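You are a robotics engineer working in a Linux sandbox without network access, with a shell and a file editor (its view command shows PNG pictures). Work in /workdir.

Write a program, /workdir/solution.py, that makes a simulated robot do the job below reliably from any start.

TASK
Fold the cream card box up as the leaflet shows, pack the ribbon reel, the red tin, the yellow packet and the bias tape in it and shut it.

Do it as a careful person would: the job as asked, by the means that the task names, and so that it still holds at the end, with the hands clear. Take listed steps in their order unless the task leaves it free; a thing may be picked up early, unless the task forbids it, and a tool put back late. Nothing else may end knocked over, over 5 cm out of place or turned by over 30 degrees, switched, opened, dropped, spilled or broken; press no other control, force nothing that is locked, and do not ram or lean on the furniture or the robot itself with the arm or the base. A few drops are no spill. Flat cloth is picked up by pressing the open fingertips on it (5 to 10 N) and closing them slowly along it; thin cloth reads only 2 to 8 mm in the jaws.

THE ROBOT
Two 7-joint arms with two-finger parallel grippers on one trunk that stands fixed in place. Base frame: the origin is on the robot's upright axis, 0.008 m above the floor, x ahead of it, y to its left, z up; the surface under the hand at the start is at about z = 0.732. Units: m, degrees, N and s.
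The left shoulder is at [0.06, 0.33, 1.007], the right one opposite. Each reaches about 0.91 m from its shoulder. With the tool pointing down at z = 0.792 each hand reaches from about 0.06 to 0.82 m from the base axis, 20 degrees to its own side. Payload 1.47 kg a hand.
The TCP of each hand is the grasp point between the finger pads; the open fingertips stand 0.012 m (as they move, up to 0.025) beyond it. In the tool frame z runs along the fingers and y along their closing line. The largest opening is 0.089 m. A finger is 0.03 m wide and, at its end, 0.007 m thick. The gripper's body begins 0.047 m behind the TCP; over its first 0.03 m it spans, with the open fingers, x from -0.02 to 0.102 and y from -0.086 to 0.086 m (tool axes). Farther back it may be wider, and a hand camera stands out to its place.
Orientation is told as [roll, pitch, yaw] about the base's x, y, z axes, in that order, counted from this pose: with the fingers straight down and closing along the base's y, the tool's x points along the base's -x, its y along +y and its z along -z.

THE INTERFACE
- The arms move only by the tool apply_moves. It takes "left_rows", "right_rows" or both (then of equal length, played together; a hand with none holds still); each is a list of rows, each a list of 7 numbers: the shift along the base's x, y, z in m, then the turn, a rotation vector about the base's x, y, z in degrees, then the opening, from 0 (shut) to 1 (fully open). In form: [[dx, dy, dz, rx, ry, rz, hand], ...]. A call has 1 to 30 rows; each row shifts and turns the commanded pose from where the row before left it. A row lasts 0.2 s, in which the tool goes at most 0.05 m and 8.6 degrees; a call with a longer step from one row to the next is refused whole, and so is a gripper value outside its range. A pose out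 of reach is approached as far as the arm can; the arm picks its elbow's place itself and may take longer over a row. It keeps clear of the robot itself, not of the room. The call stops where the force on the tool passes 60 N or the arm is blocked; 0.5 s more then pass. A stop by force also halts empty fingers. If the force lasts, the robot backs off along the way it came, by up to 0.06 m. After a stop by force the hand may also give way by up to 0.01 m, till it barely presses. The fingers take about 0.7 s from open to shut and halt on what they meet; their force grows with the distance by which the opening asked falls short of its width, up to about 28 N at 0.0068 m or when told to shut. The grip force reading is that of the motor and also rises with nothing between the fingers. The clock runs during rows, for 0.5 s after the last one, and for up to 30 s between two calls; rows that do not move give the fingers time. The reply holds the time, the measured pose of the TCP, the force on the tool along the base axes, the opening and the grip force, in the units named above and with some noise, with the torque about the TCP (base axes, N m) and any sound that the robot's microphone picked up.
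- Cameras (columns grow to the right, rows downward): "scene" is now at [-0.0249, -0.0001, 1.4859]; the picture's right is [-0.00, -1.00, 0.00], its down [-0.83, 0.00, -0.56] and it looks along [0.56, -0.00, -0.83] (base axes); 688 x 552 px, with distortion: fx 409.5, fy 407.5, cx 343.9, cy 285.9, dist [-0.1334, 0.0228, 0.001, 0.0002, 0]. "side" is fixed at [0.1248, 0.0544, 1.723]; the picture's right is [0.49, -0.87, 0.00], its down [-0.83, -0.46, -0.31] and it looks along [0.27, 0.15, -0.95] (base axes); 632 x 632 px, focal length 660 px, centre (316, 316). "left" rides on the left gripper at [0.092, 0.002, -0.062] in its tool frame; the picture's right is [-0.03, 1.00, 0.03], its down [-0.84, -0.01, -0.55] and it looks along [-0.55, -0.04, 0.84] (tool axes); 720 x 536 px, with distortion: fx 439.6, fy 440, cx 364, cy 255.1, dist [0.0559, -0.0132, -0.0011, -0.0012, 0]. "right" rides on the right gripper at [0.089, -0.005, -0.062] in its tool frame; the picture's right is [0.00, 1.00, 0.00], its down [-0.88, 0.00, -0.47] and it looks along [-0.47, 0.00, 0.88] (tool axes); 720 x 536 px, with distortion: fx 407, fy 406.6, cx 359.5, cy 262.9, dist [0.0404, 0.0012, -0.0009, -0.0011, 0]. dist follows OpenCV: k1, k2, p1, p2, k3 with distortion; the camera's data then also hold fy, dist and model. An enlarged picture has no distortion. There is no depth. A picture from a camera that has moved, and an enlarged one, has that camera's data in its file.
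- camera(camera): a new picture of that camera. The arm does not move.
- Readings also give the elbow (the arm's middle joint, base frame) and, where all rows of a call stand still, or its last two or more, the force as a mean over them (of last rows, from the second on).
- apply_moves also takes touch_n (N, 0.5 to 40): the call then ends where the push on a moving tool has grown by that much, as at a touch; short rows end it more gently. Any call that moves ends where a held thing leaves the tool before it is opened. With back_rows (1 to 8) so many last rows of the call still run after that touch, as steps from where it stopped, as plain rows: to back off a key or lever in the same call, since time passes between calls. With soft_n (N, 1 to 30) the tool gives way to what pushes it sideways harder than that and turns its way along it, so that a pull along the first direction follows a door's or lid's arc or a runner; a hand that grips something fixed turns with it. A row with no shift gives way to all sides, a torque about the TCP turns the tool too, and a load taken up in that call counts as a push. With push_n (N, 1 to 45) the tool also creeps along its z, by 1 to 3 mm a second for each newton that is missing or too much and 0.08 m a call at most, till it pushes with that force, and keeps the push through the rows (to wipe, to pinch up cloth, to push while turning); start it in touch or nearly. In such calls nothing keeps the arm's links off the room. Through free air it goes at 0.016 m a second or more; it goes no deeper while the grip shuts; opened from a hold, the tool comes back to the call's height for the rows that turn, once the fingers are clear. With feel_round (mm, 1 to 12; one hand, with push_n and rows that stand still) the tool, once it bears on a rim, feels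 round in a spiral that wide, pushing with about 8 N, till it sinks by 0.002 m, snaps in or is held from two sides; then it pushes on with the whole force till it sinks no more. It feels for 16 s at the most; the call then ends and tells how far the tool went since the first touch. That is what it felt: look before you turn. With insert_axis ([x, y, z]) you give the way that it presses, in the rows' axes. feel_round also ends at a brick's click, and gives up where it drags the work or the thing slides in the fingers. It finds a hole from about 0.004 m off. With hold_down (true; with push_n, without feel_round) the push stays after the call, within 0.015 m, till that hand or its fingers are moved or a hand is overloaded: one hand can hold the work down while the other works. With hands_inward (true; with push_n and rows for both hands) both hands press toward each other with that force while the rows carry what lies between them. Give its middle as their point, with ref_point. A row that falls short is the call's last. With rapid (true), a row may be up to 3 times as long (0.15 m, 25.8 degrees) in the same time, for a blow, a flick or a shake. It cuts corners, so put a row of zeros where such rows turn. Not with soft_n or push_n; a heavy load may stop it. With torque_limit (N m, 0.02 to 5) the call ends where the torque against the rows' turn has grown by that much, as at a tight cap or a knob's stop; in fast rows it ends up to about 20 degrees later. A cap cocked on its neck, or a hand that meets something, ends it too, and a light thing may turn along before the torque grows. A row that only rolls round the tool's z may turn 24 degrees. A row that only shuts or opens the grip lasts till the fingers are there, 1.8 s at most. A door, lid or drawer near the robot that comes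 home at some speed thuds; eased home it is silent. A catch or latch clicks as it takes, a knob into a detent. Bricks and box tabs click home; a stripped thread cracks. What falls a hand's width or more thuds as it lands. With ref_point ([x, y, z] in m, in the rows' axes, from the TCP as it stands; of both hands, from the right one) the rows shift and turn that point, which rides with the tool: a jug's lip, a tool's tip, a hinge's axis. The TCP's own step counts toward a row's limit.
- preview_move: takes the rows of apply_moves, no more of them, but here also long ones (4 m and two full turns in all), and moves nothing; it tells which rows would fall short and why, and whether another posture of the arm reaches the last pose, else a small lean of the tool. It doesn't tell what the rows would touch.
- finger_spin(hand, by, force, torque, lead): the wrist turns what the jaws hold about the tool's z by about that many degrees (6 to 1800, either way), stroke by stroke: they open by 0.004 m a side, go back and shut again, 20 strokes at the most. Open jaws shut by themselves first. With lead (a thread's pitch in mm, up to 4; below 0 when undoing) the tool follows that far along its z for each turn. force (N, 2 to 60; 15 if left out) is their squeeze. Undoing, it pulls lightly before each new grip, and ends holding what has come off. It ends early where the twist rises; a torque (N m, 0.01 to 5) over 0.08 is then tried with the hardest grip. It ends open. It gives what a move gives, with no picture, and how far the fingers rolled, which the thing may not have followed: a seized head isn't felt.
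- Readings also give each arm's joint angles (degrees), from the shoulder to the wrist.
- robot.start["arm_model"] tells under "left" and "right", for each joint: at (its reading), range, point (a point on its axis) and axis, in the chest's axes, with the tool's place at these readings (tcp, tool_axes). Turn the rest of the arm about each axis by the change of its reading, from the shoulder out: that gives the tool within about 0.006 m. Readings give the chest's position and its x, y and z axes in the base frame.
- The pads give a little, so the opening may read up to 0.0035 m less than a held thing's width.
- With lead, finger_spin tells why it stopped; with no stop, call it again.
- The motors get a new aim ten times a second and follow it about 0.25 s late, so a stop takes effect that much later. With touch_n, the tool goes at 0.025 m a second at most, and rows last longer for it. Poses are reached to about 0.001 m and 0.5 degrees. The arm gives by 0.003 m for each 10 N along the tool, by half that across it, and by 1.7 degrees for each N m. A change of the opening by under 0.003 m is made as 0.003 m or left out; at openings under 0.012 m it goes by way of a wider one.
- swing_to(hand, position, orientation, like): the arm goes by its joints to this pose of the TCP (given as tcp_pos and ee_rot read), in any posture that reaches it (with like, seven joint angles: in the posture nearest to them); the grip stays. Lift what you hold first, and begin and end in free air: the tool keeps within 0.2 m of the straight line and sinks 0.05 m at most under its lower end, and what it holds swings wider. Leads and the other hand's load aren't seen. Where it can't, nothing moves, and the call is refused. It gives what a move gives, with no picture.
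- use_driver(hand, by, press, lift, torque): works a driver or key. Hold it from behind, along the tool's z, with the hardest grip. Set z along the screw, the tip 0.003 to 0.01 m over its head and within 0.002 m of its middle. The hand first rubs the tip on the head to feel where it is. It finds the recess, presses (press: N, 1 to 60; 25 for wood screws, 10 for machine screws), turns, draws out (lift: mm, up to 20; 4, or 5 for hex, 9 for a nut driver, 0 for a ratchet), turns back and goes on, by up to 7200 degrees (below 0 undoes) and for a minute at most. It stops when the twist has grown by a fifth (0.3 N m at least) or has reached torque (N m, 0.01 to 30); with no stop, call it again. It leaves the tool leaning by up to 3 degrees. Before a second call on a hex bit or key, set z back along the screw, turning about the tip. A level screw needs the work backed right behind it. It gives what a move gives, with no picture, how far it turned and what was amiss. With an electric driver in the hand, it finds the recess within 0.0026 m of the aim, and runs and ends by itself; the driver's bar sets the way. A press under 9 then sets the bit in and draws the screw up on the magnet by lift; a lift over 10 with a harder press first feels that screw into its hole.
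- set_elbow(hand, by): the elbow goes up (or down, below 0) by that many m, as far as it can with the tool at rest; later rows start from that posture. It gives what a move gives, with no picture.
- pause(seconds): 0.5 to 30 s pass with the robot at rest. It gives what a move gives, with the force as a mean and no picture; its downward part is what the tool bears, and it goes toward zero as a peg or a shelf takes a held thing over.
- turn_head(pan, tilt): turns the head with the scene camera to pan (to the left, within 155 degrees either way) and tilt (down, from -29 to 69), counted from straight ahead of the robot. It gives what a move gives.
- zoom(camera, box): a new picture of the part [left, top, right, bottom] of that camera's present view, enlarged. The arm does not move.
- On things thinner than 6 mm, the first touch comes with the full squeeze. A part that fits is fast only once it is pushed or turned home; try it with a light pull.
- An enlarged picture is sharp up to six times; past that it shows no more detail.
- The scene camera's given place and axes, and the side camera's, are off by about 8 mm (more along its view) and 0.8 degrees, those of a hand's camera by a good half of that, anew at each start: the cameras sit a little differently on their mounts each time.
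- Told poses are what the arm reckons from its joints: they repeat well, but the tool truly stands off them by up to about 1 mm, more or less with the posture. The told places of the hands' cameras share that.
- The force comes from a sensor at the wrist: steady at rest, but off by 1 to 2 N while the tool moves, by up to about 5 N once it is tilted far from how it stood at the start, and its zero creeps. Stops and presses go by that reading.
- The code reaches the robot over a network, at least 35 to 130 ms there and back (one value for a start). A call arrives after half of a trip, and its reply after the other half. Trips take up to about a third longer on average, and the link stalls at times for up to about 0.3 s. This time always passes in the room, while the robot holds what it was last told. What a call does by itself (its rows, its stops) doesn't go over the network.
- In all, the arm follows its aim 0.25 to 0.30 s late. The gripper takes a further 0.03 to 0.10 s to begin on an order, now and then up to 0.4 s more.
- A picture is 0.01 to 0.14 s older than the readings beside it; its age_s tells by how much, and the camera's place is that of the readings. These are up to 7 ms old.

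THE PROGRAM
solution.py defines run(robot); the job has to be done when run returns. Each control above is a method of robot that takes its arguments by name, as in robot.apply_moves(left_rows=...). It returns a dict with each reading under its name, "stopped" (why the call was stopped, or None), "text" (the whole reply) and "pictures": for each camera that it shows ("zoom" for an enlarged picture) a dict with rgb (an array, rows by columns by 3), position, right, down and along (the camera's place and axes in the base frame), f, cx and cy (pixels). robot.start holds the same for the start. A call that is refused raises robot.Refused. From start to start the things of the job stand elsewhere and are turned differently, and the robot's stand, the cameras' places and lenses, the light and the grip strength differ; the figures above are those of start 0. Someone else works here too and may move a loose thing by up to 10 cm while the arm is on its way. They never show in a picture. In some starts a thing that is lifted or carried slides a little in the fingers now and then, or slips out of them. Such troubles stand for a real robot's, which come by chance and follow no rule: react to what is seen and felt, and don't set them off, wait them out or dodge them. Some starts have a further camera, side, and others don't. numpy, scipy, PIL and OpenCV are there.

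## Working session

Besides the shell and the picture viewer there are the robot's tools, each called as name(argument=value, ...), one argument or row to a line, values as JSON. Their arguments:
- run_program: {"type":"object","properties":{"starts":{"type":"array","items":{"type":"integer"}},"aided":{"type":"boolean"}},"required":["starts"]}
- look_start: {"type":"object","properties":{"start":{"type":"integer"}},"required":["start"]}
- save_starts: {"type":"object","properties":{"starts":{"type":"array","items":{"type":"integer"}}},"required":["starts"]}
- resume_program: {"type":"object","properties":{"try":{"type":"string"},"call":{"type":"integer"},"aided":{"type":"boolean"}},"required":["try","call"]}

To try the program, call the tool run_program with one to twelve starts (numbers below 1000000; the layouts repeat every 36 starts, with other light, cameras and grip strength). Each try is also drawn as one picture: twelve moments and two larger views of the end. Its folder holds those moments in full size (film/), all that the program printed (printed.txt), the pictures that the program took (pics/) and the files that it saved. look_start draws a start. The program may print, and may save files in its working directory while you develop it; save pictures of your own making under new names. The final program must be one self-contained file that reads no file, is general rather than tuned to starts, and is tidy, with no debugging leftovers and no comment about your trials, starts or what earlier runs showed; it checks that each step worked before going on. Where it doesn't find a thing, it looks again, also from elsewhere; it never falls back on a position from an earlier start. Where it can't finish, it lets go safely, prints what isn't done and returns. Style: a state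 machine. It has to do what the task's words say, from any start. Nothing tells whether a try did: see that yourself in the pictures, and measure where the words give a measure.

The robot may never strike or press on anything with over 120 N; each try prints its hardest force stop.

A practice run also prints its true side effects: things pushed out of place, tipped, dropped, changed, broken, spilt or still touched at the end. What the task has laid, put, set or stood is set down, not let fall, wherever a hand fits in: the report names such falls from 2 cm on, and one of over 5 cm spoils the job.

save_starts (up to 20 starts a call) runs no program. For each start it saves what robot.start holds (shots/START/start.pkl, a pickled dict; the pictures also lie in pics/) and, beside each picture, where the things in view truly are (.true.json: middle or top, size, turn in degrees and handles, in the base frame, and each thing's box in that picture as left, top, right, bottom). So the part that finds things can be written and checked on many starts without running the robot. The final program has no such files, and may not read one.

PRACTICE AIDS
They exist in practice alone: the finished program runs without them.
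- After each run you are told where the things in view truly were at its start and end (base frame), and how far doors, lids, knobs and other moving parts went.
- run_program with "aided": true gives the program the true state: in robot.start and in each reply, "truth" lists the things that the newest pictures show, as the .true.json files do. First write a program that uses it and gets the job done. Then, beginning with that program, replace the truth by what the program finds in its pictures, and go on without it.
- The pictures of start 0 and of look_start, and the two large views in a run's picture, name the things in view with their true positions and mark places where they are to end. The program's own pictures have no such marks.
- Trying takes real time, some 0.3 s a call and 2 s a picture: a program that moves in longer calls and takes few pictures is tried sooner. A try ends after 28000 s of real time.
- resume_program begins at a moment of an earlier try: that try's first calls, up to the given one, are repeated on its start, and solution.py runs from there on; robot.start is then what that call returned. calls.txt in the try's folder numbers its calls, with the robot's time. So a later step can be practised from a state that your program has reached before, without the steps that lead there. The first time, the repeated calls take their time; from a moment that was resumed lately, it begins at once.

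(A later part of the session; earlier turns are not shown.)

run_program(
  starts=[1192,1193,1194,1195,1196,1197,1198,1199,1200,1201,1202,1203],
)

```text
start 1192: the program ran to its end; ended at 757 s after 356 calls; force stops 0; side effects: none; picture: runs/193_start1192/film.png
truly, at the start (base frame, m): cream card box middle [0.502, -0.019, 0.733], turned 2.0 degrees; ribbon reel middle [0.605, -0.275, 0.741], turned -10.0 degrees; cream card box inside top [0.502, -0.017, 0.734], turned 2.0 degrees; red tin middle [0.314, -0.262, 0.741], turned 177.0 degrees; yellow packet middle [0.453, -0.263, 0.739], turned -9.0 degrees; bias tape middle [0.384, -0.227, 0.74], turned -83.0 degrees; cream card box left side middle [0.389, -0.022, 0.733], turned to -0.0 degrees (shut 90.0, open 0.0); cream card box back wall middle [0.499, 0.089, 0.733], turned to -0.0 degrees (shut 90.0, open 0.0); cream card box left back ear middle [0.386, 0.085, 0.733], turned to 0.0 degrees (shut 90.0, open 0.0); cream card box front wall middle [0.505, -0.127, 0.733], turned to -0.0 degrees (shut 90.0, open 0.0); cream card box right side middle [0.615, -0.016, 0.733], turned to -0.0 degrees (shut 90.0, open 0.0); cream card box left front ear middle [0.392, -0.13, 0.733], turned to -0.0 degrees (shut 90.0, open 0.0); cream card box right back ear middle [0.612, 0.092, 0.733], turned to 0.0 degrees (shut 90.0, open 0.0); cream card box wall top middle [0.506, -0.157, 0.733], turned to -0.0 degrees (shut 90.0, open 0.0); cream card box lid middle [0.496, 0.192, 0.733], turned to 0.0 degrees (shut 90.0, open 0.0); cream card box inner wall middle [0.507, -0.187, 0.733], turned to -0.0 degrees (shut 90.0, open 0.0)
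truly, at the end (base frame, m): cream card box middle [0.485, -0.018, 0.733], turned 5.0 degrees; ribbon reel middle [0.515, 0.018, 0.744], turned -4.0 degrees; cream card box inside top [0.484, -0.016, 0.734], turned 5.0 degrees; red tin middle [0.446, 0.017, 0.744], turned 168.0 degrees; yellow packet middle [0.525, -0.045, 0.742], turned -85.0 degrees; bias tape middle [0.451, -0.048, 0.743], turned -84.0 degrees
truly, parts that move: cream card box left side turns from 90 (shut) to 0 (open) degrees: -0 at the start, -0 to 146.8 on the way, 89.5 at the end; cream card box back wall turns from 90 (shut) to 0 (open) degrees: -0 at the start, -0.1 to 90.5 on the way, 87.1 at the end; cream card box left back ear turns from 90 (shut) to 0 (open) degrees: 0 at the start, -27.9 to 172 on the way, 89.4 at the end; cream card box front wall turns from 90 (shut) to 0 (open) degrees: -0 at the start, -0 to 90.6 on the way, 89.5 at the end; cream card box right side turns from 90 (shut) to 0 (open) degrees: -0 at the start, -0 to 152 on the way, 90.4 at the end; cream card box left front ear turns from 90 (shut) to 0 (open) degrees: -0 at the start, -27.9 to 172 on the way, 89.6 at the end; cream card box right back ear turns from 90 (shut) to 0 (open) degrees: 0 at the start, -48.5 to 172 on the way, 89.5 at the end; cream card box wall top turns from 90 (shut) to 0 (open) degrees: -0 at the start, -0 to 86 on the way, 85.1 at the end
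The box is folded, packed and shut.

start 1193: the program ran to its end; ended at 1022 s after 542 calls; force stops 0; side effects: none; picture: runs/193_start1193/film.png
truly, at the start (base frame, m): cream card box middle [0.464, 0.263, 0.748], turned -12.0 degrees; ribbon reel middle [0.316, -0.017, 0.757], turned 151.0 degrees; cream card box inside top [0.464, 0.264, 0.75], turned -12.0 degrees; red tin middle [0.324, -0.182, 0.755], turned 160.0 degrees; yellow packet middle [0.594, -0.064, 0.755], turned -143.0 degrees; bias tape middle [0.481, -0.071, 0.756], turned 122.0 degrees; cream card box front wall middle [0.441, 0.157, 0.748], turned to -0.0 degrees (shut 90.0, open 0.0); cream card box right side middle [0.574, 0.239, 0.748], turned to -0.0 degrees (shut 90.0, open 0.0); cream card box back wall middle [0.487, 0.369, 0.748], turned to -0.0 degrees (shut 90.0, open 0.0); cream card box left side middle [0.353, 0.287, 0.748], turned to -0.0 degrees (shut 90.0, open 0.0); cream card box wall top middle [0.435, 0.128, 0.748], turned to -0.0 degrees (shut 90.0, open 0.0); cream card box right front ear middle [0.552, 0.134, 0.748], turned to -0.0 degrees (shut 90.0, open 0.0); cream card box right back ear middle [0.597, 0.344, 0.748], turned to 0.0 degrees (shut 90.0, open 0.0); cream card box left front ear middle [0.331, 0.182, 0.748], turned to -0.0 degrees (shut 90.0, open 0.0); cream card box left back ear middle [0.376, 0.392, 0.748], turned to 0.0 degrees (shut 90.0, open 0.0); cream card box inner wall middle [0.428, 0.099, 0.748], turned to -0.0 degrees (shut 90.0, open 0.0)
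truly, at the end (base frame, m): cream card box middle [0.453, 0.032, 0.748], turned 6.0 degrees; ribbon reel middle [0.479, 0.069, 0.76], turned 82.0 degrees; cream card box inside top [0.453, 0.034, 0.75], turned 6.0 degrees; red tin middle [0.412, 0.067, 0.758], turned 136.0 degrees; yellow packet middle [0.418, -0.002, 0.758], turned -83.0 degrees; bias tape middle [0.488, 0.012, 0.769], turned 96.0 degrees
truly, parts that move: cream card box front wall turns from 90 (shut) to 0 (open) degrees: -0 at the start, -0 to 90.8 on the way, 89.5 at the end; cream card box right side turns from 90 (shut) to 0 (open) degrees: -0 at the start, -0 to 149.8 on the way, 89.2 at the end; cream card box back wall turns from 90 (shut) to 0 (open) degrees: -0 at the start, -0.1 to 90.5 on the way, 87.1 at the end; cream card box left side turns from 90 (shut) to 0 (open) degrees: -0 at the start, -0 to 150.4 on the way, 89.4 at the end; cream card box wall top turns from 90 (shut) to 0 (open) degrees: -0 at the start, -0 to 86 on the way, 82.8 at the end; cream card box right front ear turns from 90 (shut) to 0 (open) degrees: -0 at the start, -39.9 to 171.7 on the way, 89.6 at the end; cream card box right back ear turns from 90 (shut) to 0 (open) degrees: 0 at the start, -39.8 to 172 on the way, 89.4 at the end; cream card box left front ear turns from 90 (shut) to 0 (open) degrees: -0 at the start, -43 to 172 on the way, 89.6 at the end
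Setback in packing the items: the bias tape met something on its way down.
Setback in packing the items: the bias tape met something on its way down.
Setback in packing the items: the bias tape met something on its way down.
Setback in packing the items: the bias tape met something on its way down.
Setback in packing the items: the bias tape met something on its way down.
The box is folded, packed and shut.

start 1194: the program ran to its end; ended at 742 s after 363 calls; force stops 0; side effects: none; picture: runs/193_start1194/film.png
truly, at the start (base frame, m): cream card box middle [0.394, 0.188, 0.741], turned -4.0 degrees; ribbon reel middle [0.331, -0.076, 0.75], turned -47.0 degrees; cream card box inside top [0.394, 0.19, 0.742], turned -4.0 degrees; red tin middle [0.33, -0.177, 0.748], turned 158.0 degrees; yellow packet middle [0.458, -0.093, 0.748], turned 175.0 degrees; bias tape middle [0.451, -0.176, 0.748], turned 94.0 degrees; cream card box right side middle [0.507, 0.18, 0.741], turned to -0.0 degrees (shut 90.0, open 0.0); cream card box front wall middle [0.387, 0.08, 0.741], turned to -0.0 degrees (shut 90.0, open 0.0); cream card box right front ear middle [0.499, 0.073, 0.741], turned to -0.0 degrees (shut 90.0, open 0.0); cream card box wall top middle [0.385, 0.05, 0.741], turned to -0.0 degrees (shut 90.0, open 0.0); leaflet middle [0.674, 0.13, 0.872], turned -92.0 degrees; cream card box back wall middle [0.401, 0.296, 0.741], turned to -0.0 degrees (shut 90.0, open 0.0); cream card box inner wall middle [0.383, 0.021, 0.741], turned to -0.0 degrees (shut 90.0, open 0.0); cream card box right back ear middle [0.514, 0.288, 0.741], turned to 0.0 degrees (shut 90.0, open 0.0); cream card box left side middle [0.281, 0.196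, 0.741], turned to -0.0 degrees (shut 90.0, open 0.0); cream card box left front ear middle [0.274, 0.088, 0.741], turned to -0.0 degrees (shut 90.0, open 0.0)
truly, at the end (base frame, m): cream card box middle [0.415, 0.041, 0.741], turned 1.0 degrees; ribbon reel middle [0.445, 0.073, 0.753], turned -92.0 degrees; cream card box inside top [0.415, 0.043, 0.742], turned 1.0 degrees; red tin middle [0.379, 0.08, 0.751], turned 129.0 degrees; yellow packet middle [0.451, 0.011, 0.751], turned 90.0 degrees; bias tape middle [0.374, 0.015, 0.751], turned 91.0 degrees; cream card box left back ear middle [0.357, 0.119, 0.768], turned to 89.5 degrees (shut 90.0, open 0.0); cream card box back wall middle [0.415, 0.124, 0.767], turned to 87.7 degrees (shut 90.0, open 0.0)
truly, parts that move: cream card box right side turns from 90 (shut) to 0 (open) degrees: -0 at the start, -0 to 147.2 on the way, 89.5 at the end; cream card box front wall turns from 90 (shut) to 0 (open) degrees: -0 at the start, -0 to 90.6 on the way, 89.5 at the end; cream card box right front ear turns from 90 (shut) to 0 (open) degrees: -0 at the start, -29.2 to 172 on the way, 89.6 at the end; cream card box wall top turns from 90 (shut) to 0 (open) degrees: -0 at the start, -0 to 86.5 on the way, 83.7 at the end; cream card box back wall turns from 90 (shut) to 0 (open) degrees: -0 at the start, -0.2 to 90.6 on the way, 87.7 at the end; cream card box inner wall turns from 90 (shut) to 0 (open) degrees: -0 at the start, -0 to 125.6 on the way, 95.4 at the end; cream card box right back ear turns from 90 (shut) to 0 (open) degrees: 0 at the start, -29.1 to 172 on the way, 91.3 at the end; cream card box left side turns from 90 (shut) to 0 (open) degrees: -0 at the start, -0 to 149.9 on the way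, 89.5 at the end
The box is folded, packed and shut.

start 1195: the program ran to its end; ended at 683 s after 328 calls; force stops 0; side effects: none; picture: runs/193_start1195/film.png
truly, at the start (base frame, m): cream card box middle [0.411, 0.047, 0.746], turned -9.0 degrees; ribbon reel middle [0.554, -0.153, 0.754], turned 48.0 degrees; cream card box inside top [0.411, 0.049, 0.748], turned -9.0 degrees; red tin middle [0.506, -0.214, 0.753], turned 31.0 degrees; yellow packet middle [0.315, -0.202, 0.753], turned 135.0 degrees; bias tape middle [0.406, -0.251, 0.753], turned 6.0 degrees; cream card box left side middle [0.299, 0.065, 0.746], turned to -0.0 degrees (shut 90.0, open 0.0); cream card box back wall middle [0.428, 0.154, 0.746], turned to -0.0 degrees (shut 90.0, open 0.0); cream card box left back ear middle [0.316, 0.172, 0.746], turned to 0.0 degrees (shut 90.0, open 0.0); cream card box front wall middle [0.393, -0.06, 0.746], turned to -0.0 degrees (shut 90.0, open 0.0); cream card box right side middle [0.522, 0.029, 0.746], turned to -0.0 degrees (shut 90.0, open 0.0); cream card box left front ear middle [0.282, -0.041, 0.746], turned to -0.0 degrees (shut 90.0, open 0.0); cream card box right back ear middle [0.539, 0.135, 0.746], turned to 0.0 degrees (shut 90.0, open 0.0); cream card box wall top middle [0.389, -0.089, 0.746], turned to -0.0 degrees (shut 90.0, open 0.0); cream card box inner wall middle [0.384, -0.118, 0.746], turned to -0.0 degrees (shut 90.0, open 0.0); cream card box lid middle [0.445, 0.256, 0.746], turned to 0.0 degrees (shut 90.0, open 0.0)
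truly, at the end (base frame, m): cream card box middle [0.416, 0.051, 0.746], turned 0.0 degrees; ribbon reel middle [0.446, 0.081, 0.757], turned 32.0 degrees; cream card box inside top [0.416, 0.052, 0.748], turned 0.0 degrees; red tin middle [0.381, 0.089, 0.756], turned 16.0 degrees; yellow packet middle [0.454, 0.018, 0.756], turned 90.0 degrees; bias tape middle [0.376, 0.024, 0.756], turned -90.0 degrees; cream card box left back ear middle [0.36, 0.129, 0.773], turned to 89.5 degrees (shut 90.0, open 0.0); cream card box back wall middle [0.417, 0.133, 0.773], turned to 87.7 degrees (shut 90.0, open 0.0)
truly, parts that move: cream card box left side turns from 90 (shut) to 0 (open) degrees: -0 at the start, -0 to 149.3 on the way, 89.8 at the end; cream card box back wall turns from 90 (shut) to 0 (open) degrees: -0 at the start, -0.1 to 90.6 on the way, 87.7 at the end; cream card box left back ear turns from 90 (shut) to 0 (open) degrees: 0 at the start, -38.5 to 172 on the way, 89.5 at the end; cream card box front wall turns from 90 (shut) to 0 (open) degrees: -0 at the start, -0 to 90.6 on the way, 89.5 at the end; cream card box right side turns from 90 (shut) to 0 (open) degrees: -0 at the start, -0 to 148.8 on the way, 90.1 at the end; cream card box left front ear turns from 90 (shut) to 0 (open) degrees: -0 at the start, -38.6 to 172 on the way, 89.6 at the end; cream card box right back ear turns from 90 (shut) to 0 (open) degrees: 0 at the start, -35.8 to 171.8 on the way, 89.5 at the end; cream card box wall top turns from 90 (shut) to 0 (open) degrees: -0 at the start, -0 to 84 on the way, 83.2 at the end
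The box is folded, packed and shut.

start 1196: the program ran to its end; ended at 769 s after 358 calls; force stops 0; side effects: none; picture: runs/193_start1196/film.png
truly, at the start (base frame, m): cream card box middle [0.396, 0.174, 0.74], turned 20.0 degrees; ribbon reel middle [0.407, -0.15, 0.749], turned -112.0 degrees; cream card box inside top [0.395, 0.176, 0.742], turned 20.0 degrees; red tin middle [0.336, -0.099, 0.748], turned -46.0 degrees; yellow packet middle [0.502, -0.064, 0.747], turned 27.0 degrees; bias tape middle [0.26, -0.172, 0.747], turned -15.0 degrees; cream card box right side middle [0.502, 0.213, 0.74], turned to -0.0 degrees (shut 90.0, open 0.0); cream card box front wall middle [0.433, 0.072, 0.74], turned to -0.0 degrees (shut 90.0, open 0.0); cream card box right front ear middle [0.539, 0.111, 0.74], turned to -0.0 degrees (shut 90.0, open 0.0); cream card box wall top middle [0.443, 0.044, 0.74], turned to -0.0 degrees (shut 90.0, open 0.0); cream card box back wall middle [0.359, 0.276, 0.74], turned to -0.0 degrees (shut 90.0, open 0.0); cream card box left side middle [0.289, 0.136, 0.74], turned to -0.0 degrees (shut 90.0, open 0.0); cream card box right back ear middle [0.465, 0.314, 0.74], turned to 0.0 degrees (shut 90.0, open 0.0); cream card box inner wall middle [0.453, 0.016, 0.74], turned to -0.0 degrees (shut 90.0, open 0.0); cream card box left front ear middle [0.326, 0.035, 0.74], turned to -0.0 degrees (shut 90.0, open 0.0); cream card box left back ear middle [0.253, 0.237, 0.74], turned to 0.0 degrees (shut 90.0, open 0.0)
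truly, at the end (base frame, m): cream card box middle [0.386, 0.054, 0.74], turned -9.0 degrees; ribbon reel middle [0.421, 0.082, 0.752], turned -151.0 degrees; cream card box inside top [0.386, 0.055, 0.742], turned -9.0 degrees; red tin middle [0.357, 0.098, 0.751], turned -100.0 degrees; yellow packet middle [0.417, 0.019, 0.75], turned 81.0 degrees; bias tape middle [0.343, 0.035, 0.75], turned -100.0 degrees; cream card box left back ear middle [0.341, 0.14, 0.767], turned to 89.6 degrees (shut 90.0, open 0.0); cream card box back wall middle [0.399, 0.135, 0.767], turned to 87.7 degrees (shut 90.0, open 0.0)
truly, parts that move: cream card box right side turns from 90 (shut) to 0 (open) degrees: -0 at the start, -0 to 148.5 on the way, 89.5 at the end; cream card box front wall turns from 90 (shut) to 0 (open) degrees: -0 at the start, -0 to 90.6 on the way, 89.5 at the end; cream card box right front ear turns from 90 (shut) to 0 (open) degrees: -0 at the start, -34.6 to 172 on the way, 89.6 at the end; cream card box wall top turns from 90 (shut) to 0 (open) degrees: -0 at the start, -0 to 87.4 on the way, 84.4 at the end; cream card box back wall turns from 90 (shut) to 0 (open) degrees: -0 at the start, -0.2 to 90.6 on the way, 87.7 at the end; cream card box left side turns from 90 (shut) to 0 (open) degrees: -0 at the start, -0 to 146.9 on the way, 89.5 at the end; cream card box right back ear turns from 90 (shut) to 0 (open) degrees: 0 at the start, -34.5 to 171.9 on the way, 90.5 at the end; cream card box inner wall turns from 90 (shut) to 0 (open) degrees: -0 at the start, -0 to 118.1 on the way, 94.8 at the end
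The box is folded, packed and shut.

start 1197: the program ran to its end; ended at 972 s after 486 calls; force stops 0; side effects: none; picture: runs/193_start1197/film.png
truly, at the start (base frame, m): cream card box middle [0.403, 0.151, 0.738], turned 9.0 degrees; ribbon reel middle [0.43, -0.174, 0.747], turned -75.0 degrees; cream card box inside top [0.403, 0.153, 0.74], turned 9.0 degrees; red tin middle [0.583, -0.06, 0.747], turned -113.0 degrees; yellow packet middle [0.489, -0.13, 0.746], turned -64.0 degrees; bias tape middle [0.669, -0.028, 0.746], turned 67.0 degrees; cream card box right side middle [0.515, 0.168, 0.738], turned to -0.0 degrees (shut 90.0, open 0.0); cream card box back wall middle [0.387, 0.258, 0.738], turned to -0.0 degrees (shut 90.0, open 0.0); cream card box front wall middle [0.419, 0.044, 0.738], turned to -0.0 degrees (shut 90.0, open 0.0); cream card box right back ear middle [0.499, 0.275, 0.738], turned to 0.0 degrees (shut 90.0, open 0.0); cream card box left side middle [0.291, 0.134, 0.738], turned to -0.0 degrees (shut 90.0, open 0.0); cream card box right front ear middle [0.531, 0.062, 0.738], turned to -0.0 degrees (shut 90.0, open 0.0); cream card box wall top middle [0.424, 0.015, 0.738], turned to -0.0 degrees (shut 90.0, open 0.0); cream card box left back ear middle [0.275, 0.241, 0.738], turned to 0.0 degrees (shut 90.0, open 0.0); cream card box inner wall middle [0.428, -0.014, 0.738], turned to -0.0 degrees (shut 90.0, open 0.0); cream card box left front ear middle [0.308, 0.028, 0.738], turned to -0.0 degrees (shut 90.0, open 0.0)
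truly, at the end (base frame, m): cream card box middle [0.437, 0.045, 0.738], turned 6.0 degrees; ribbon reel middle [0.462, 0.08, 0.75], turned -144.0 degrees; cream card box inside top [0.437, 0.047, 0.74], turned 6.0 degrees; red tin middle [0.397, 0.078, 0.75], turned -136.0 degrees; yellow packet middle [0.403, 0.01, 0.749], turned -84.0 degrees; bias tape middle [0.473, 0.024, 0.759], turned 96.0 degrees; cream card box left back ear middle [0.372, 0.117, 0.765], turned to 89.5 degrees (shut 90.0, open 0.0)
truly, parts that move: cream card box right side turns from 90 (shut) to 0 (open) degrees: -0 at the start, -0 to 148.7 on the way, 89.1 at the end; cream card box back wall turns from 90 (shut) to 0 (open) degrees: -0 at the start, -0.1 to 90.5 on the way, 87.1 at the end; cream card box front wall turns from 90 (shut) to 0 (open) degrees: -0 at the start, -0 to 90.5 on the way, 89.5 at the end; cream card box right back ear turns from 90 (shut) to 0 (open) degrees: 0 at the start, -35.4 to 172 on the way, 89.4 at the end; cream card box left side turns from 90 (shut) to 0 (open) degrees: -0 at the start, -0 to 150 on the way, 89.4 at the end; cream card box right front ear turns from 90 (shut) to 0 (open) degrees: -0 at the start, -35.5 to 172 on the way, 89.6 at the end; cream card box wall top turns from 90 (shut) to 0 (open) degrees: -0 at the start, -0 to 88.5 on the way, 86 at the end; cream card box left back ear turns from 90 (shut) to 0 (open) degrees: 0 at the start, -41.2 to 172 on the way, 89.5 at the end
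Setback in packing the items: the bias tape met something on its way down.
Setback in packing the items: the bias tape met something on its way down.
Setback in packing the items: the bias tape met something on its way down.
Setback in packing the items: the bias tape met something on its way down.
Setback in packing the items: the bias tape met something on its way down.
The box is folded, packed and shut.

start 1198: the program ran to its end; ended at 757 s after 366 calls; force stops 0; side effects: none; picture: runs/193_start1198/film.png
truly, at the start (base frame, m): cream card box middle [0.545, 0.136, 0.747], turned 18.0 degrees; ribbon reel middle [0.525, -0.153, 0.756], turned -79.0 degrees; cream card box inside top [0.545, 0.137, 0.748], turned 18.0 degrees; red tin middle [0.72, -0.007, 0.754], turned 127.0 degrees; yellow packet middle [0.461, -0.083, 0.754], turned 128.0 degrees; bias tape middle [0.592, -0.175, 0.755], turned -145.0 degrees; cream card box left side middle [0.438, 0.1, 0.747], turned to -0.0 degrees (shut 90.0, open 0.0); cream card box left back ear middle [0.404, 0.202, 0.747], turned to 0.0 degrees (shut 90.0, open 0.0); cream card box back wall middle [0.511, 0.238, 0.747], turned to -0.0 degrees (shut 90.0, open 0.0); cream card box left front ear middle [0.472, -0.002, 0.747], turned to -0.0 degrees (shut 90.0, open 0.0); cream card box inner wall middle [0.598, -0.023, 0.747], turned to -0.0 degrees (shut 90.0, open 0.0); cream card box front wall middle [0.58, 0.033, 0.747], turned to -0.0 degrees (shut 90.0, open 0.0); cream card box left lid wing middle [0.381, 0.307, 0.747], turned to 0.0 degrees (shut 90.0, open 0.0); cream card box wall top middle [0.589, 0.005, 0.747], turned to -0.0 degrees (shut 90.0, open 0.0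); cream card box lid middle [0.479, 0.336, 0.747], turned to 0.0 degrees (shut 90.0, open 0.0); cream card box right side middle [0.653, 0.171, 0.747], turned to -0.0 degrees (shut 90.0, open 0.0)
truly, at the end (base frame, m): cream card box middle [0.465, 0.021, 0.747], turned 5.0 degrees; ribbon reel middle [0.494, 0.054, 0.759], turned -89.0 degrees; cream card box inside top [0.465, 0.022, 0.748], turned 5.0 degrees; red tin middle [0.429, 0.056, 0.757], turned 118.0 degrees; yellow packet middle [0.506, -0.008, 0.757], turned 94.0 degrees; bias tape middle [0.431, -0.011, 0.758], turned 96.0 degrees
truly, parts that move: cream card box left side turns from 90 (shut) to 0 (open) degrees: -0 at the start, -0.1 to 146.8 on the way, 89.4 at the end; cream card box left back ear turns from 90 (shut) to 0 (open) degrees: 0 at the start, -27.9 to 172 on the way, 89.4 at the end; cream card box back wall turns from 90 (shut) to 0 (open) degrees: -0 at the start, -0.1 to 90.5 on the way, 87.1 at the end; cream card box left front ear turns from 90 (shut) to 0 (open) degrees: -0 at the start, -27.9 to 172 on the way, 89.6 at the end; cream card box inner wall turns from 90 (shut) to 0 (open) degrees: -0 at the start, -0 to 120.7 on the way, 94 at the end; cream card box front wall turns from 90 (shut) to 0 (open) degrees: -0 at the start, -0 to 90.6 on the way, 89.5 at the end; cream card box left lid wing turns from 90 (shut) to 0 (open) degrees: 0 at the start, 0 to 153.7 on the way, 90.9 at the end; cream card box wall top turns from 90 (shut) to 0 (open) degrees: -0 at the start, -0 to 87.4 on the way, 85.2 at the end
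The box is folded, packed and shut.

start 1199: the program ran to its end; ended at 735 s after 348 calls; force stops 0; side effects: none; picture: runs/193_start1199/film.png
truly, at the start (base frame, m): cream card box middle [0.48, 0.096, 0.751], turned 33.0 degrees; ribbon reel middle [0.357, -0.079, 0.76], turned -11.0 degrees; cream card box inside top [0.48, 0.098, 0.753], turned 33.0 degrees; red tin middle [0.463, -0.21, 0.759], turned -109.0 degrees; yellow packet middle [0.689, -0.202, 0.759], turned 84.0 degrees; bias tape middle [0.55, -0.136, 0.759], turned -163.0 degrees; cream card box left side middle [0.385, 0.035, 0.751], turned to -0.0 degrees (shut 90.0, open 0.0); cream card box left back ear middle [0.327, 0.126, 0.751], turned to 0.0 degrees (shut 90.0, open 0.0); cream card box back wall middle [0.422, 0.187, 0.751], turned to -0.0 degrees (shut 90.0, open 0.0); cream card box left front ear middle [0.443, -0.055, 0.751], turned to -0.0 degrees (shut 90.0, open 0.0); cream card box left lid wing middle [0.279, 0.222, 0.751], turned to 0.0 degrees (shut 90.0, open 0.0); cream card box front wall middle [0.539, 0.005, 0.751], turned to -0.0 degrees (shut 90.0, open 0.0); cream card box lid middle [0.367, 0.274, 0.751], turned to 0.0 degrees (shut 90.0, open 0.0); cream card box wall top middle [0.555, -0.02, 0.751], turned to -0.0 degrees (shut 90.0, open 0.0); cream card box right side middle [0.576, 0.157, 0.751], turned to -0.0 degrees (shut 90.0, open 0.0); cream card box right back ear middle [0.518, 0.248, 0.751], turned to 0.0 degrees (shut 90.0, open 0.0)
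truly, at the end (base frame, m): cream card box middle [0.492, -0.001, 0.751], turned 5.0 degrees; ribbon reel middle [0.521, 0.034, 0.763], turned -80.0 degrees; cream card box inside top [0.492, 0.001, 0.753], turned 5.0 degrees; red tin middle [0.454, 0.032, 0.762], turned -118.0 degrees; yellow packet middle [0.533, -0.028, 0.762], turned 96.0 degrees; bias tape middle [0.457, -0.031, 0.762], turned 95.0 degrees
truly, parts that move: cream card box left side turns from 90 (shut) to 0 (open) degrees: -0 at the start, -0 to 149.8 on the way, 89.8 at the end; cream card box left back ear turns from 90 (shut) to 0 (open) degrees: 0 at the start, -40.4 to 170.4 on the way, 89.4 at the end; cream card box back wall turns from 90 (shut) to 0 (open) degrees: -0 at the start, -0.1 to 90.5 on the way, 87.2 at the end; cream card box left front ear turns from 90 (shut) to 0 (open) degrees: -0 at the start, -40.4 to 170 on the way, 89.6 at the end; cream card box left lid wing turns from 90 (shut) to 0 (open) degrees: 0 at the start, 0 to 155.9 on the way, 92.3 at the end; cream card box front wall turns from 90 (shut) to 0 (open) degrees: -0 at the start, -0 to 90.6 on the way, 89.5 at the end; cream card box lid turns from 90 (shut) to 0 (open) degrees: 0 at the start, 0 to 92.8 on the way, 92.8 at the end; cream card box wall top turns from 90 (shut) to 0 (open) degrees: -0 at the start, -0 to 86 on the way, 82.7 at the end
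The box is folded, packed and shut.

start 1200: the program ran to its end; ended at 711 s after 335 calls; force stops 0; side effects: none; picture: runs/193_start1200/film.png
truly, at the start (base frame, m): cream card box middle [0.416, 0.115, 0.733], turned -1.0 degrees; ribbon reel middle [0.551, -0.164, 0.741], turned -68.0 degrees; cream card box inside top [0.416, 0.117, 0.734], turned -1.0 degrees; red tin middle [0.431, -0.237, 0.74], turned -45.0 degrees; yellow packet middle [0.578, -0.232, 0.74], turned -11.0 degrees; bias tape middle [0.377, -0.128, 0.74], turned 127.0 degrees; cream card box front wall middle [0.414, 0.007, 0.733], turned to -0.0 degrees (shut 90.0, open 0.0); cream card box right front ear middle [0.527, 0.006, 0.733], turned to -0.0 degrees (shut 90.0, open 0.0); cream card box right side middle [0.529, 0.113, 0.733], turned to -0.0 degrees (shut 90.0, open 0.0); cream card box wall top middle [0.413, -0.023, 0.733], turned to -0.0 degrees (shut 90.0, open 0.0); cream card box inner wall middle [0.413, -0.052, 0.733], turned to -0.0 degrees (shut 90.0, open 0.0); leaflet middle [0.707, 0.089, 0.864], turned -92.0 degrees; cream card box left front ear middle [0.301, 0.01, 0.733], turned to -0.0 degrees (shut 90.0, open 0.0); cream card box left side middle [0.303, 0.118, 0.733], turned to -0.0 degrees (shut 90.0, open 0.0); cream card box back wall middle [0.418, 0.224, 0.733], turned to -0.0 degrees (shut 90.0, open 0.0); cream card box right back ear middle [0.531, 0.221, 0.733], turned to 0.0 degrees (shut 90.0, open 0.0)
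truly, at the end (base frame, m): cream card box middle [0.434, 0.04, 0.733], turned 5.0 degrees; ribbon reel middle [0.459, 0.074, 0.744], turned -78.0 degrees; cream card box inside top [0.434, 0.042, 0.734], turned 5.0 degrees; red tin middle [0.393, 0.075, 0.743], turned -55.0 degrees; yellow packet middle [0.471, 0.011, 0.743], turned -85.0 degrees; bias tape middle [0.396, 0.011, 0.743], turned 95.0 degrees
truly, parts that move: cream card box front wall turns from 90 (shut) to 0 (open) degrees: -0 at the start, -0 to 90.8 on the way, 89.5 at the end; cream card box right front ear turns from 90 (shut) to 0 (open) degrees: -0 at the start, -42.4 to 171.6 on the way, 89.6 at the end; cream card box right side turns from 90 (shut) to 0 (open) degrees: -0 at the start, -0 to 150.4 on the way, 90.1 at the end; cream card box wall top turns from 90 (shut) to 0 (open) degrees: -0 at the start, -0 to 85.1 on the way, 82.3 at the end; cream card box inner wall turns from 90 (shut) to 0 (open) degrees: -0 at the start, -0 to 132.3 on the way, 96.9 at the end; cream card box left front ear turns from 90 (shut) to 0 (open) degrees: -0 at the start, -36.3 to 172 on the way, 89.6 at the end; cream card box left side turns from 90 (shut) to 0 (open) degrees: -0 at the start, -0 to 148.8 on the way, 89.3 at the end; cream card box back wall turns from 90 (shut) to 0 (open) degrees: -0 at the start, -0.1 to 90.5 on the way, 87.1 at the end
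The box is folded, packed and shut.

start 1201: the program ran to its end; ended at 1460 s after 794 calls; force stops 0; side effects: none; picture: runs/193_start1201/film.png
truly, at the start (base frame, m): cream card box middle [0.578, 0.169, 0.751], turned 0.0 degrees; ribbon reel middle [0.513, -0.054, 0.759], turned 133.0 degrees; cream card box inside top [0.578, 0.17, 0.752], turned 0.0 degrees; red tin middle [0.542, -0.157, 0.758], turned -121.0 degrees; yellow packet middle [0.651, -0.151, 0.757], turned 148.0 degrees; bias tape middle [0.764, -0.071, 0.758], turned -150.0 degrees; cream card box left side middle [0.465, 0.168, 0.751], turned to -0.0 degrees (shut 90.0, open 0.0); cream card box left back ear middle [0.464, 0.276, 0.751], turned to 0.0 degrees (shut 90.0, open 0.0); cream card box left front ear middle [0.465, 0.061, 0.751], turned to -0.0 degrees (shut 90.0, open 0.0); cream card box back wall middle [0.577, 0.277, 0.751], turned to 0.0 degrees (shut 90.0, open 0.0); cream card box front wall middle [0.578, 0.06, 0.751], turned to -0.0 degrees (shut 90.0, open 0.0); cream card box inner wall middle [0.579, 0.001, 0.751], turned to -0.0 degrees (shut 90.0, open 0.0); cream card box left lid wing middle [0.474, 0.383, 0.751], turned to 0.0 degrees (shut 90.0, open 0.0); cream card box wall top middle [0.578, 0.031, 0.751], turned to -0.0 degrees (shut 90.0, open 0.0); cream card box lid middle [0.577, 0.38, 0.751], turned to 0.0 degrees (shut 90.0, open 0.0); cream card box right side middle [0.691, 0.169, 0.751], turned to -0.0 degrees (shut 90.0, open 0.0)
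truly, at the end (base frame, m): cream card box middle [0.541, -0.047, 0.751], turned 5.0 degrees; ribbon reel middle [0.574, -0.012, 0.762], turned 122.0 degrees; cream card box inside top [0.541, -0.045, 0.752], turned 5.0 degrees; red tin middle [0.506, -0.01, 0.761], turned -131.0 degrees; yellow packet middle [0.508, -0.081, 0.76], turned 95.0 degrees; bias tape middle [0.579, -0.008, 0.781], turned -85.0 degrees
truly, parts that move: cream card box left side turns from 90 (shut) to 0 (open) degrees: -0 at the start, -0 to 147.4 on the way, 89.7 at the end; cream card box left back ear turns from 90 (shut) to 0 (open) degrees: 0 at the start, -30.3 to 170.3 on the way, 89.4 at the end; cream card box left front ear turns from 90 (shut) to 0 (open) degrees: -0 at the start, -30.3 to 169.3 on the way, 89.6 at the end; cream card box back wall turns from 90 (shut) to 0 (open) degrees: 0 at the start, -0.1 to 90.5 on the way, 87.1 at the end; cream card box front wall turns from 90 (shut) to 0 (open) degrees: -0 at the start, -0 to 90.7 on the way, 89.5 at the end; cream card box inner wall turns from 90 (shut) to 0 (open) degrees: -0 at the start, -0.2 to 129.2 on the way, 94 at the end; cream card box left lid wing turns from 90 (shut) to 0 (open) degrees: 0 at the start, -0.1 to 155.8 on the way, 91.9 at the end; cream card box wall top turns from 90 (shut) to 0 (open) degrees: -0 at the start, -0.1 to 88.3 on the way, 85.2 at the end
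Setback in packing the items: the bias tape is not in the fingers.
Setback in packing the items: the bias tape met something on its way down.
Setback in packing the items: the bias tape met something on its way down.
Setback in packing the items: the bias tape met something on its way down.
Setback in packing the items: the bias tape met something on its way down.
Setback in packing the items: the bias tape cannot be seen from close by.
Setback in packing the items: the bias tape cannot be seen from close by.
Setback in packing the items: the bias tape cannot be seen from close by.
The box is folded, packed and shut.

start 1202: the program ran to its end; ended at 757 s after 367 calls; force stops 0; side effects: none; picture: runs/193_start1202/film.png
truly, at the start (base frame, m): cream card box middle [0.379, 0.04, 0.745], turned -4.0 degrees; ribbon reel middle [0.339, -0.177, 0.754], turned -12.0 degrees; cream card box inside top [0.379, 0.042, 0.747], turned -4.0 degrees; red tin middle [0.275, -0.179, 0.752], turned 4.0 degrees; yellow packet middle [0.422, -0.215, 0.752], turned 149.0 degrees; bias tape middle [0.573, 0.026, 0.753], turned 80.0 degrees; cream card box right back ear middle [0.5, 0.139, 0.745], turned to 0.0 degrees (shut 90.0, open 0.0); cream card box back wall middle [0.387, 0.148, 0.745], turned to -0.0 degrees (shut 90.0, open 0.0); cream card box right side middle [0.492, 0.032, 0.745], turned to -0.0 degrees (shut 90.0, open 0.0); cream card box right lid wing middle [0.497, 0.247, 0.745], turned to 0.0 degrees (shut 90.0, open 0.0); cream card box lid middle [0.394, 0.251, 0.745], turned to 0.0 degrees (shut 90.0, open 0.0); cream card box left back ear middle [0.274, 0.156, 0.745], turned to 0.0 degrees (shut 90.0, open 0.0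); cream card box left side middle [0.266, 0.048, 0.745], turned to -0.0 degrees (shut 90.0, open 0.0); cream card box right front ear middle [0.484, -0.075, 0.745], turned to -0.0 degrees (shut 90.0, open 0.0); cream card box front wall middle [0.371, -0.068, 0.745], turned to -0.0 degrees (shut 90.0, open 0.0); cream card box left lid wing middle [0.292, 0.262, 0.745], turned to 0.0 degrees (shut 90.0, open 0.0)
truly, at the end (base frame, m): cream card box middle [0.414, -0.004, 0.745], turned 6.0 degrees; ribbon reel middle [0.44, 0.031, 0.757], turned -6.0 degrees; cream card box inside top [0.414, -0.002, 0.747], turned 6.0 degrees; red tin middle [0.376, 0.032, 0.755], turned 10.0 degrees; yellow packet middle [0.453, -0.032, 0.755], turned 96.0 degrees; bias tape middle [0.377, -0.033, 0.756], turned 96.0 degrees
truly, parts that move: cream card box right back ear turns from 90 (shut) to 0 (open) degrees: 0 at the start, -49.1 to 172 on the way, 89.5 at the end; cream card box back wall turns from 90 (shut) to 0 (open) degrees: -0 at the start, -0.1 to 90.5 on the way, 87.1 at the end; cream card box right side turns from 90 (shut) to 0 (open) degrees: -0 at the start, -0 to 152.1 on the way, 90.3 at the end; cream card box right lid wing turns from 90 (shut) to 0 (open) degrees: 0 at the start, 0 to 154.6 on the way, 91.6 at the end; cream card box lid turns from 90 (shut) to 0 (open) degrees: 0 at the start, 0 to 93.5 on the way, 93.5 at the end; cream card box left back ear turns from 90 (shut) to 0 (open) degrees: 0 at the start, -54.4 to 171.8 on the way, 89.5 at the end; cream card box left side turns from 90 (shut) to 0 (open) degrees: -0 at the start, -0 to 153.5 on the way, 90.7 at the end; cream card box right front ear turns from 90 (shut) to 0 (open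) degrees: -0 at the start, -49.1 to 172 on the way, 89.6 at the end
The box is folded, packed and shut.

start 1203: the program ran to its end; ended at 800 s after 359 calls; force stops 0; side effects: none; picture: runs/193_start1203/film.png
truly, at the start (base frame, m): cream card box middle [0.582, 0.198, 0.732], turned -53.0 degrees; ribbon reel middle [0.544, -0.199, 0.74], turned 164.0 degrees; cream card box inside top [0.584, 0.199, 0.733], turned -53.0 degrees; red tin middle [0.499, -0.072, 0.739], turned -31.0 degrees; yellow packet middle [0.357, -0.051, 0.739], turned 69.0 degrees; bias tape middle [0.399, -0.133, 0.739], turned -180.0 degrees; cream card box left front ear middle [0.428, 0.223, 0.732], turned to -0.0 degrees (shut 90.0, open 0.0); cream card box left side middle [0.514, 0.288, 0.732], turned to -0.0 degrees (shut 90.0, open 0.0); cream card box front wall middle [0.496, 0.133, 0.732], turned to -0.0 degrees (shut 90.0, open 0.0); cream card box wall top middle [0.472, 0.115, 0.732], turned to -0.0 degrees (shut 90.0, open 0.0); cream card box left back ear middle [0.6, 0.353, 0.732], turned to 0.0 degrees (shut 90.0, open 0.0); cream card box inner wall middle [0.449, 0.097, 0.732], turned to -0.0 degrees (shut 90.0, open 0.0); cream card box back wall middle [0.669, 0.263, 0.732], turned to -0.0 degrees (shut 90.0, open 0.0); cream card box right front ear middle [0.565, 0.043, 0.732], turned to -0.0 degrees (shut 90.0, open 0.0); cream card box right side middle [0.651, 0.108, 0.732], turned to -0.0 degrees (shut 90.0, open 0.0); cream card box left lid wing middle [0.692, 0.409, 0.732], turned to 0.0 degrees (shut 90.0, open 0.0)
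truly, at the end (base frame, m): cream card box middle [0.542, -0.046, 0.732], turned 5.0 degrees; ribbon reel middle [0.567, -0.01, 0.743], turned 155.0 degrees; cream card box inside top [0.541, -0.044, 0.733], turned 5.0 degrees; red tin middle [0.502, -0.011, 0.742], turned -40.0 degrees; yellow packet middle [0.58, -0.074, 0.742], turned 96.0 degrees; bias tape middle [0.503, -0.076, 0.742], turned 95.0 degrees
truly, parts that move: cream card box left front ear turns from 90 (shut) to 0 (open) degrees: -0 at the start, -29.4 to 172 on the way, 89.6 at the end; cream card box left side turns from 90 (shut) to 0 (open) degrees: -0 at the start, -0 to 147.2 on the way, 89.4 at the end; cream card box front wall turns from 90 (shut) to 0 (open) degrees: -0 at the start, -0 to 90.6 on the way, 89.5 at the end; cream card box wall top turns from 90 (shut) to 0 (open) degrees: -0 at the start, -0.4 to 85.7 on the way, 82.6 at the end; cream card box left back ear turns from 90 (shut) to 0 (open) degrees: 0 at the start, -29.3 to 172 on the way, 89.4 at the end; cream card box inner wall turns from 90 (shut) to 0 (open) degrees: -0 at the start, -0 to 125.2 on the way, 96.5 at the end; cream card box back wall turns from 90 (shut) to 0 (open) degrees: -0 at the start, -0.1 to 90.5 on the way, 87.2 at the end; cream card box right front ear turns from 90 (shut) to 0 (open) degrees: -0 at the start, -44.3 to 172 on the way, 89.6 at the end
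The box is folded, packed and shut.
```

```bash
cd /workdir && ls && grep -n "def choose_slot" -A60 src/d_plan.py && grep -n "def pack" -A130 src/f_job.py
```

```text
bak
build.sh
dev
last.sh
lastn.sh
lat.sh
lg.sh
lg2.sh
lg3.sh
lg4.sh
m.png
m2.png
mont.py
pics
runs
shots
solution.py
src
start0
summ.py
85:def choose_slot(item, others, box, own):
86-    """Where an item goes in the box: to its own corner or, if that is plainly taken, to the freest."""
87-    floor = Grid(box.point((0, 0, 0)), 120, 3).points(box.z).reshape(-1, 3)
88-    taken = floor[np.min([other.distance(floor) for other in others], axis=0) < 1]
89-
90-    def in_the_way(spot):
91-        from_item = item._replace(centre=spot, yaw=box.yaw + 90).distance(taken)
92-        from_fingers = outside([(item.width / 2 + 11, -15, 15)], (*spot, box.yaw), taken)
93-        return max(15, np.count_nonzero(np.minimum(from_item, from_fingers) <= 0))
94-
95-    return min((box.point((u, v, CARD)) for u in (own[0], -own[0]) for v in (own[1], 9 - own[1])), key=in_the_way)
96-
97-
98-class Grasp(namedtuple("Grasp", "facing pitch width opening height", defaults=(4,))):
99-    def at(self, centre):
100-        """The right hand's pose, with its fingers round an item that stands there."""
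101-        tip = Tip(Frame(*centre, self.facing), 0, self.width, self.pitch * heading(0))
102-        return tip.at((0, 0, self.height + 15 * abs(sin(self.pitch))))._replace(opening=self.opening)
103-
104-
105-def choose_grasp(item, others, room, from_obstacles, walls, shunned, former):
106-    """How to take an item so that the fingers and the hand's body have space.
107-
108-    walls gives the distance from the box, which the fingers' wide upper links
109-    have to clear too.  shunned lists facings that did not work.  A former
110-    grasp is kept, unless another is much better.
111-    """
112-    if item.name in ROUND:
113-        options = [(facing, item.width) for facing in range(0, 360, 15)]
114-    else:
115-        options = [(item.yaw + quarter, item.length if quarter % 180 else item.width)
116-                   for quarter in range(0, 360, 90)]
117-    excess = max(0, span(item.centre - SHOULDER[RIGHT]) - UPRIGHT_REACH)
118-    ranked = []
119-    for facing, width in options:
120-        twist = wrist_twist(RIGHT, item.centre, facing)
121-        pitch = -min(35, excess / 3.5 / cos(twist)) if abs(twist) < 60 and excess > 15 else 0
122-        short = max(0, excess - 15 + 3.5 * pitch * cos(twist))
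123-        change = min(20, abs(wrap(facing - former.facing))) if former else 0
124-        hand = Frame(*item.centre, facing)
125-        body = WORKSPACE.read(from_obstacles, hand.point([(105, 0, 0), (0, 80, 0), (0, -80, 0)])).min()
126-        for gap in (12, 8, 5):
127-            opening = min(OPEN, width + 2 * gap)
128-            fingers, links = (hand.point([(x, side * (opening / 2 + y), 0) for x in (-15, 0, 15)
129-                                          for y in depths for side in (1, -1)])
130-                              for depths in ((0, 13), (0, 10, 20, 30)))
131-            space = min([walls(links).min()] + [other.distance(fingers).min() for other in others])
132-            cost = (30 * max(0, 5 - space) + 30 * max(0, 5 - walls(fingers).min()) + 10 * max(0, -25 - body)
133-                    + 10 * short + 10 * max(0, abs(twist) - MAX_TWIST) + 5 * change
134-                    + 200 * sum(abs(wrap(facing - tried)) < 20 for tried in shunned)
135-                    + 2 * max(0, -25 - WORKSPACE.read(room, hand.point([(110, 0, 0)]))[0])
136-                    + 3 * (width - opening) + 100 * (width > item.width) + 0.1 * abs(twist + 90))
137-            ranked.append((cost, Grasp(facing, pitch, width, opening)))
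138-    return min(ranked)[1]
684:    def pack(self):
685-        """Move one item; the state comes again till a look into the box shows all four."""
686-        bench = self.bench
687-        sure = self.cornered.union(bench.measure_items(bench.locate(RIGHT, -60)))
688-        unsure = [name for name in SLOTS if self.is_packed(name) and name not in sure]
689-        if unsure:
690-            bench.spot_items(bench.overview(), unsure)
691-        name = next((name for name in SLOTS if not self.is_packed(name)), None)
692-        if name is None:
693-            return State.SHUT
694-        self.placed.discard(name)
695-        if name in self.tried and len(self.shunned[name]) < 4:
696-            self.lay_flat(name)
697-        self.tried.add(name)
698-        grasp = self.home_in(name)
699-        if self.is_cornered(name, grasp):
700-            if not self.clears_lid(name):
701-                self.nudge(name)
702-            self.cornered.add(name)
703-            return State.PACK
704-        self.pick(name, grasp)
705-        if grasp.pitch or grasp.width > bench.items[name].width:
706-            self.park(name, grasp)
707-        else:
708-            slot = choose_slot(bench.items[name], bench.others(name), self.box, next(self.slots[name]))
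709-            self.carry(name, grasp, slot, self.box.yaw + FACING[RIGHT])
710-            self.placed.add(name)
711-        return State.PACK
712-
713-    # ------------------------------------------------------------ shutting
714-
715-    def shut(self):
716-        """The left hand tips the lid over and lowers it while the right tucks the flap in."""
717-        self.hold_rim()
718-        self.tip_lid()
719-        self.tuck_flap()
720-        self.press_lid()
721-        if self.bench.measure_items(self.bench.view_over(RIGHT, -60)):
722-            raise Setback("the lid sprang open")
723-        for hand in HANDS:
724-            self.arms.stand_aside(hand)
725-        return State.DONE
726-
727-    def hold_rim(self):
728-        """Hold the box by the front wall's narrow rim; where the fingers slide off, aim the other way."""
729-        self.bench.locate(RIGHT, -130)
730-        for _ in range(3):
731-            self.hold(RIGHT, self.rim, RIM_LEAN, RIM_LOAD, WALL_TOP)
732-            if abs(self.off_seat(RIGHT)[2]) < 2.5:
733-                self.brace(RIGHT, RIM_LOAD * UP)
734-            if abs(self.off_seat(RIGHT)[2]) < 2.5:
735-                return
736-            slid = self.box.point(self.off_seat(RIGHT))
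737-            self.unload(RIGHT)
738-            self.bench.locate(RIGHT, -130)
739-            self.rim -= 2.5 * np.sign(self.box.local(slid)[1])
740-        raise Setback("the fingers slide off the front wall")
741-
742-    def astride(self, lean, v=89, height=44):
743-        """Pose of the left hand with one finger behind the back wall and the other on the lid."""
744-        return Tip(self.box, 0, OPEN, lean * heading(90), -OPEN / 2).at((0, v, height))
745-
746-    def tip_lid(self):
747-        self.travel(LEFT, self.astride(62, 290))
748-        if self.arms.move(LEFT, [self.astride(62), self.astride(38)], pace=8, swivel=3, settle=3, touch_n=10):
749-            raise Setback("the lid met something on its way down")
750-        self.check_seat(RIGHT)
751-
752-    def tuck_flap(self):
753-        """With the left hand astride the back corner, the right is free to push the flap in."""
754-        def tip(v, height, lean=0):
755-            return Tip(self.box, FACING[RIGHT], SHUT, lean * heading(90)).at((0, v, height))
756-
757-        self.unload(RIGHT)
758-        self.arms.move(RIGHT, [tip(-69, 72, -RIM_LEAN), tip(-150, 72, -RIM_LEAN)])
759-        self.arms.move(LEFT, [self.astride(25)], swivel=3, settle=3)
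760-        self.arms.move(RIGHT, [tip(-140, 78, 12)])
761-        self.arms.move(RIGHT, [tip(-116, 76, 12), tip(-98, 65, 8), tip(-78, 63), tip(-77, 58)], pace=5, settle=2)
762-        self.bench.folds["lid"] = 43
763-        self.arms.move(LEFT, [self.astride(13)], swivel=1, settle=2)
764-        self.arms.move(RIGHT, [tip(-165, 70)])
765-        self.arms.move(LEFT, [self.astride(16, 100, 60), self.astride(20, 210, 117), self.astride(0, 295, 250)])
766-
767-    def press_lid(self):
768-        tip = Tip(self.box, FACING[RIGHT])
769-        self.travel(RIGHT, tip.at((0, -50, 80)))
770-        self.arms.move(RIGHT, [tip.at((0, -50, WALL_TOP - 3))], pace=5, settle=10)
771-        if self.force(RIGHT)[2] > 10:
772-            raise Setback("the lid does not go down")
773-
774-
775-def run(robot):
776-    Job(robot).run()
```

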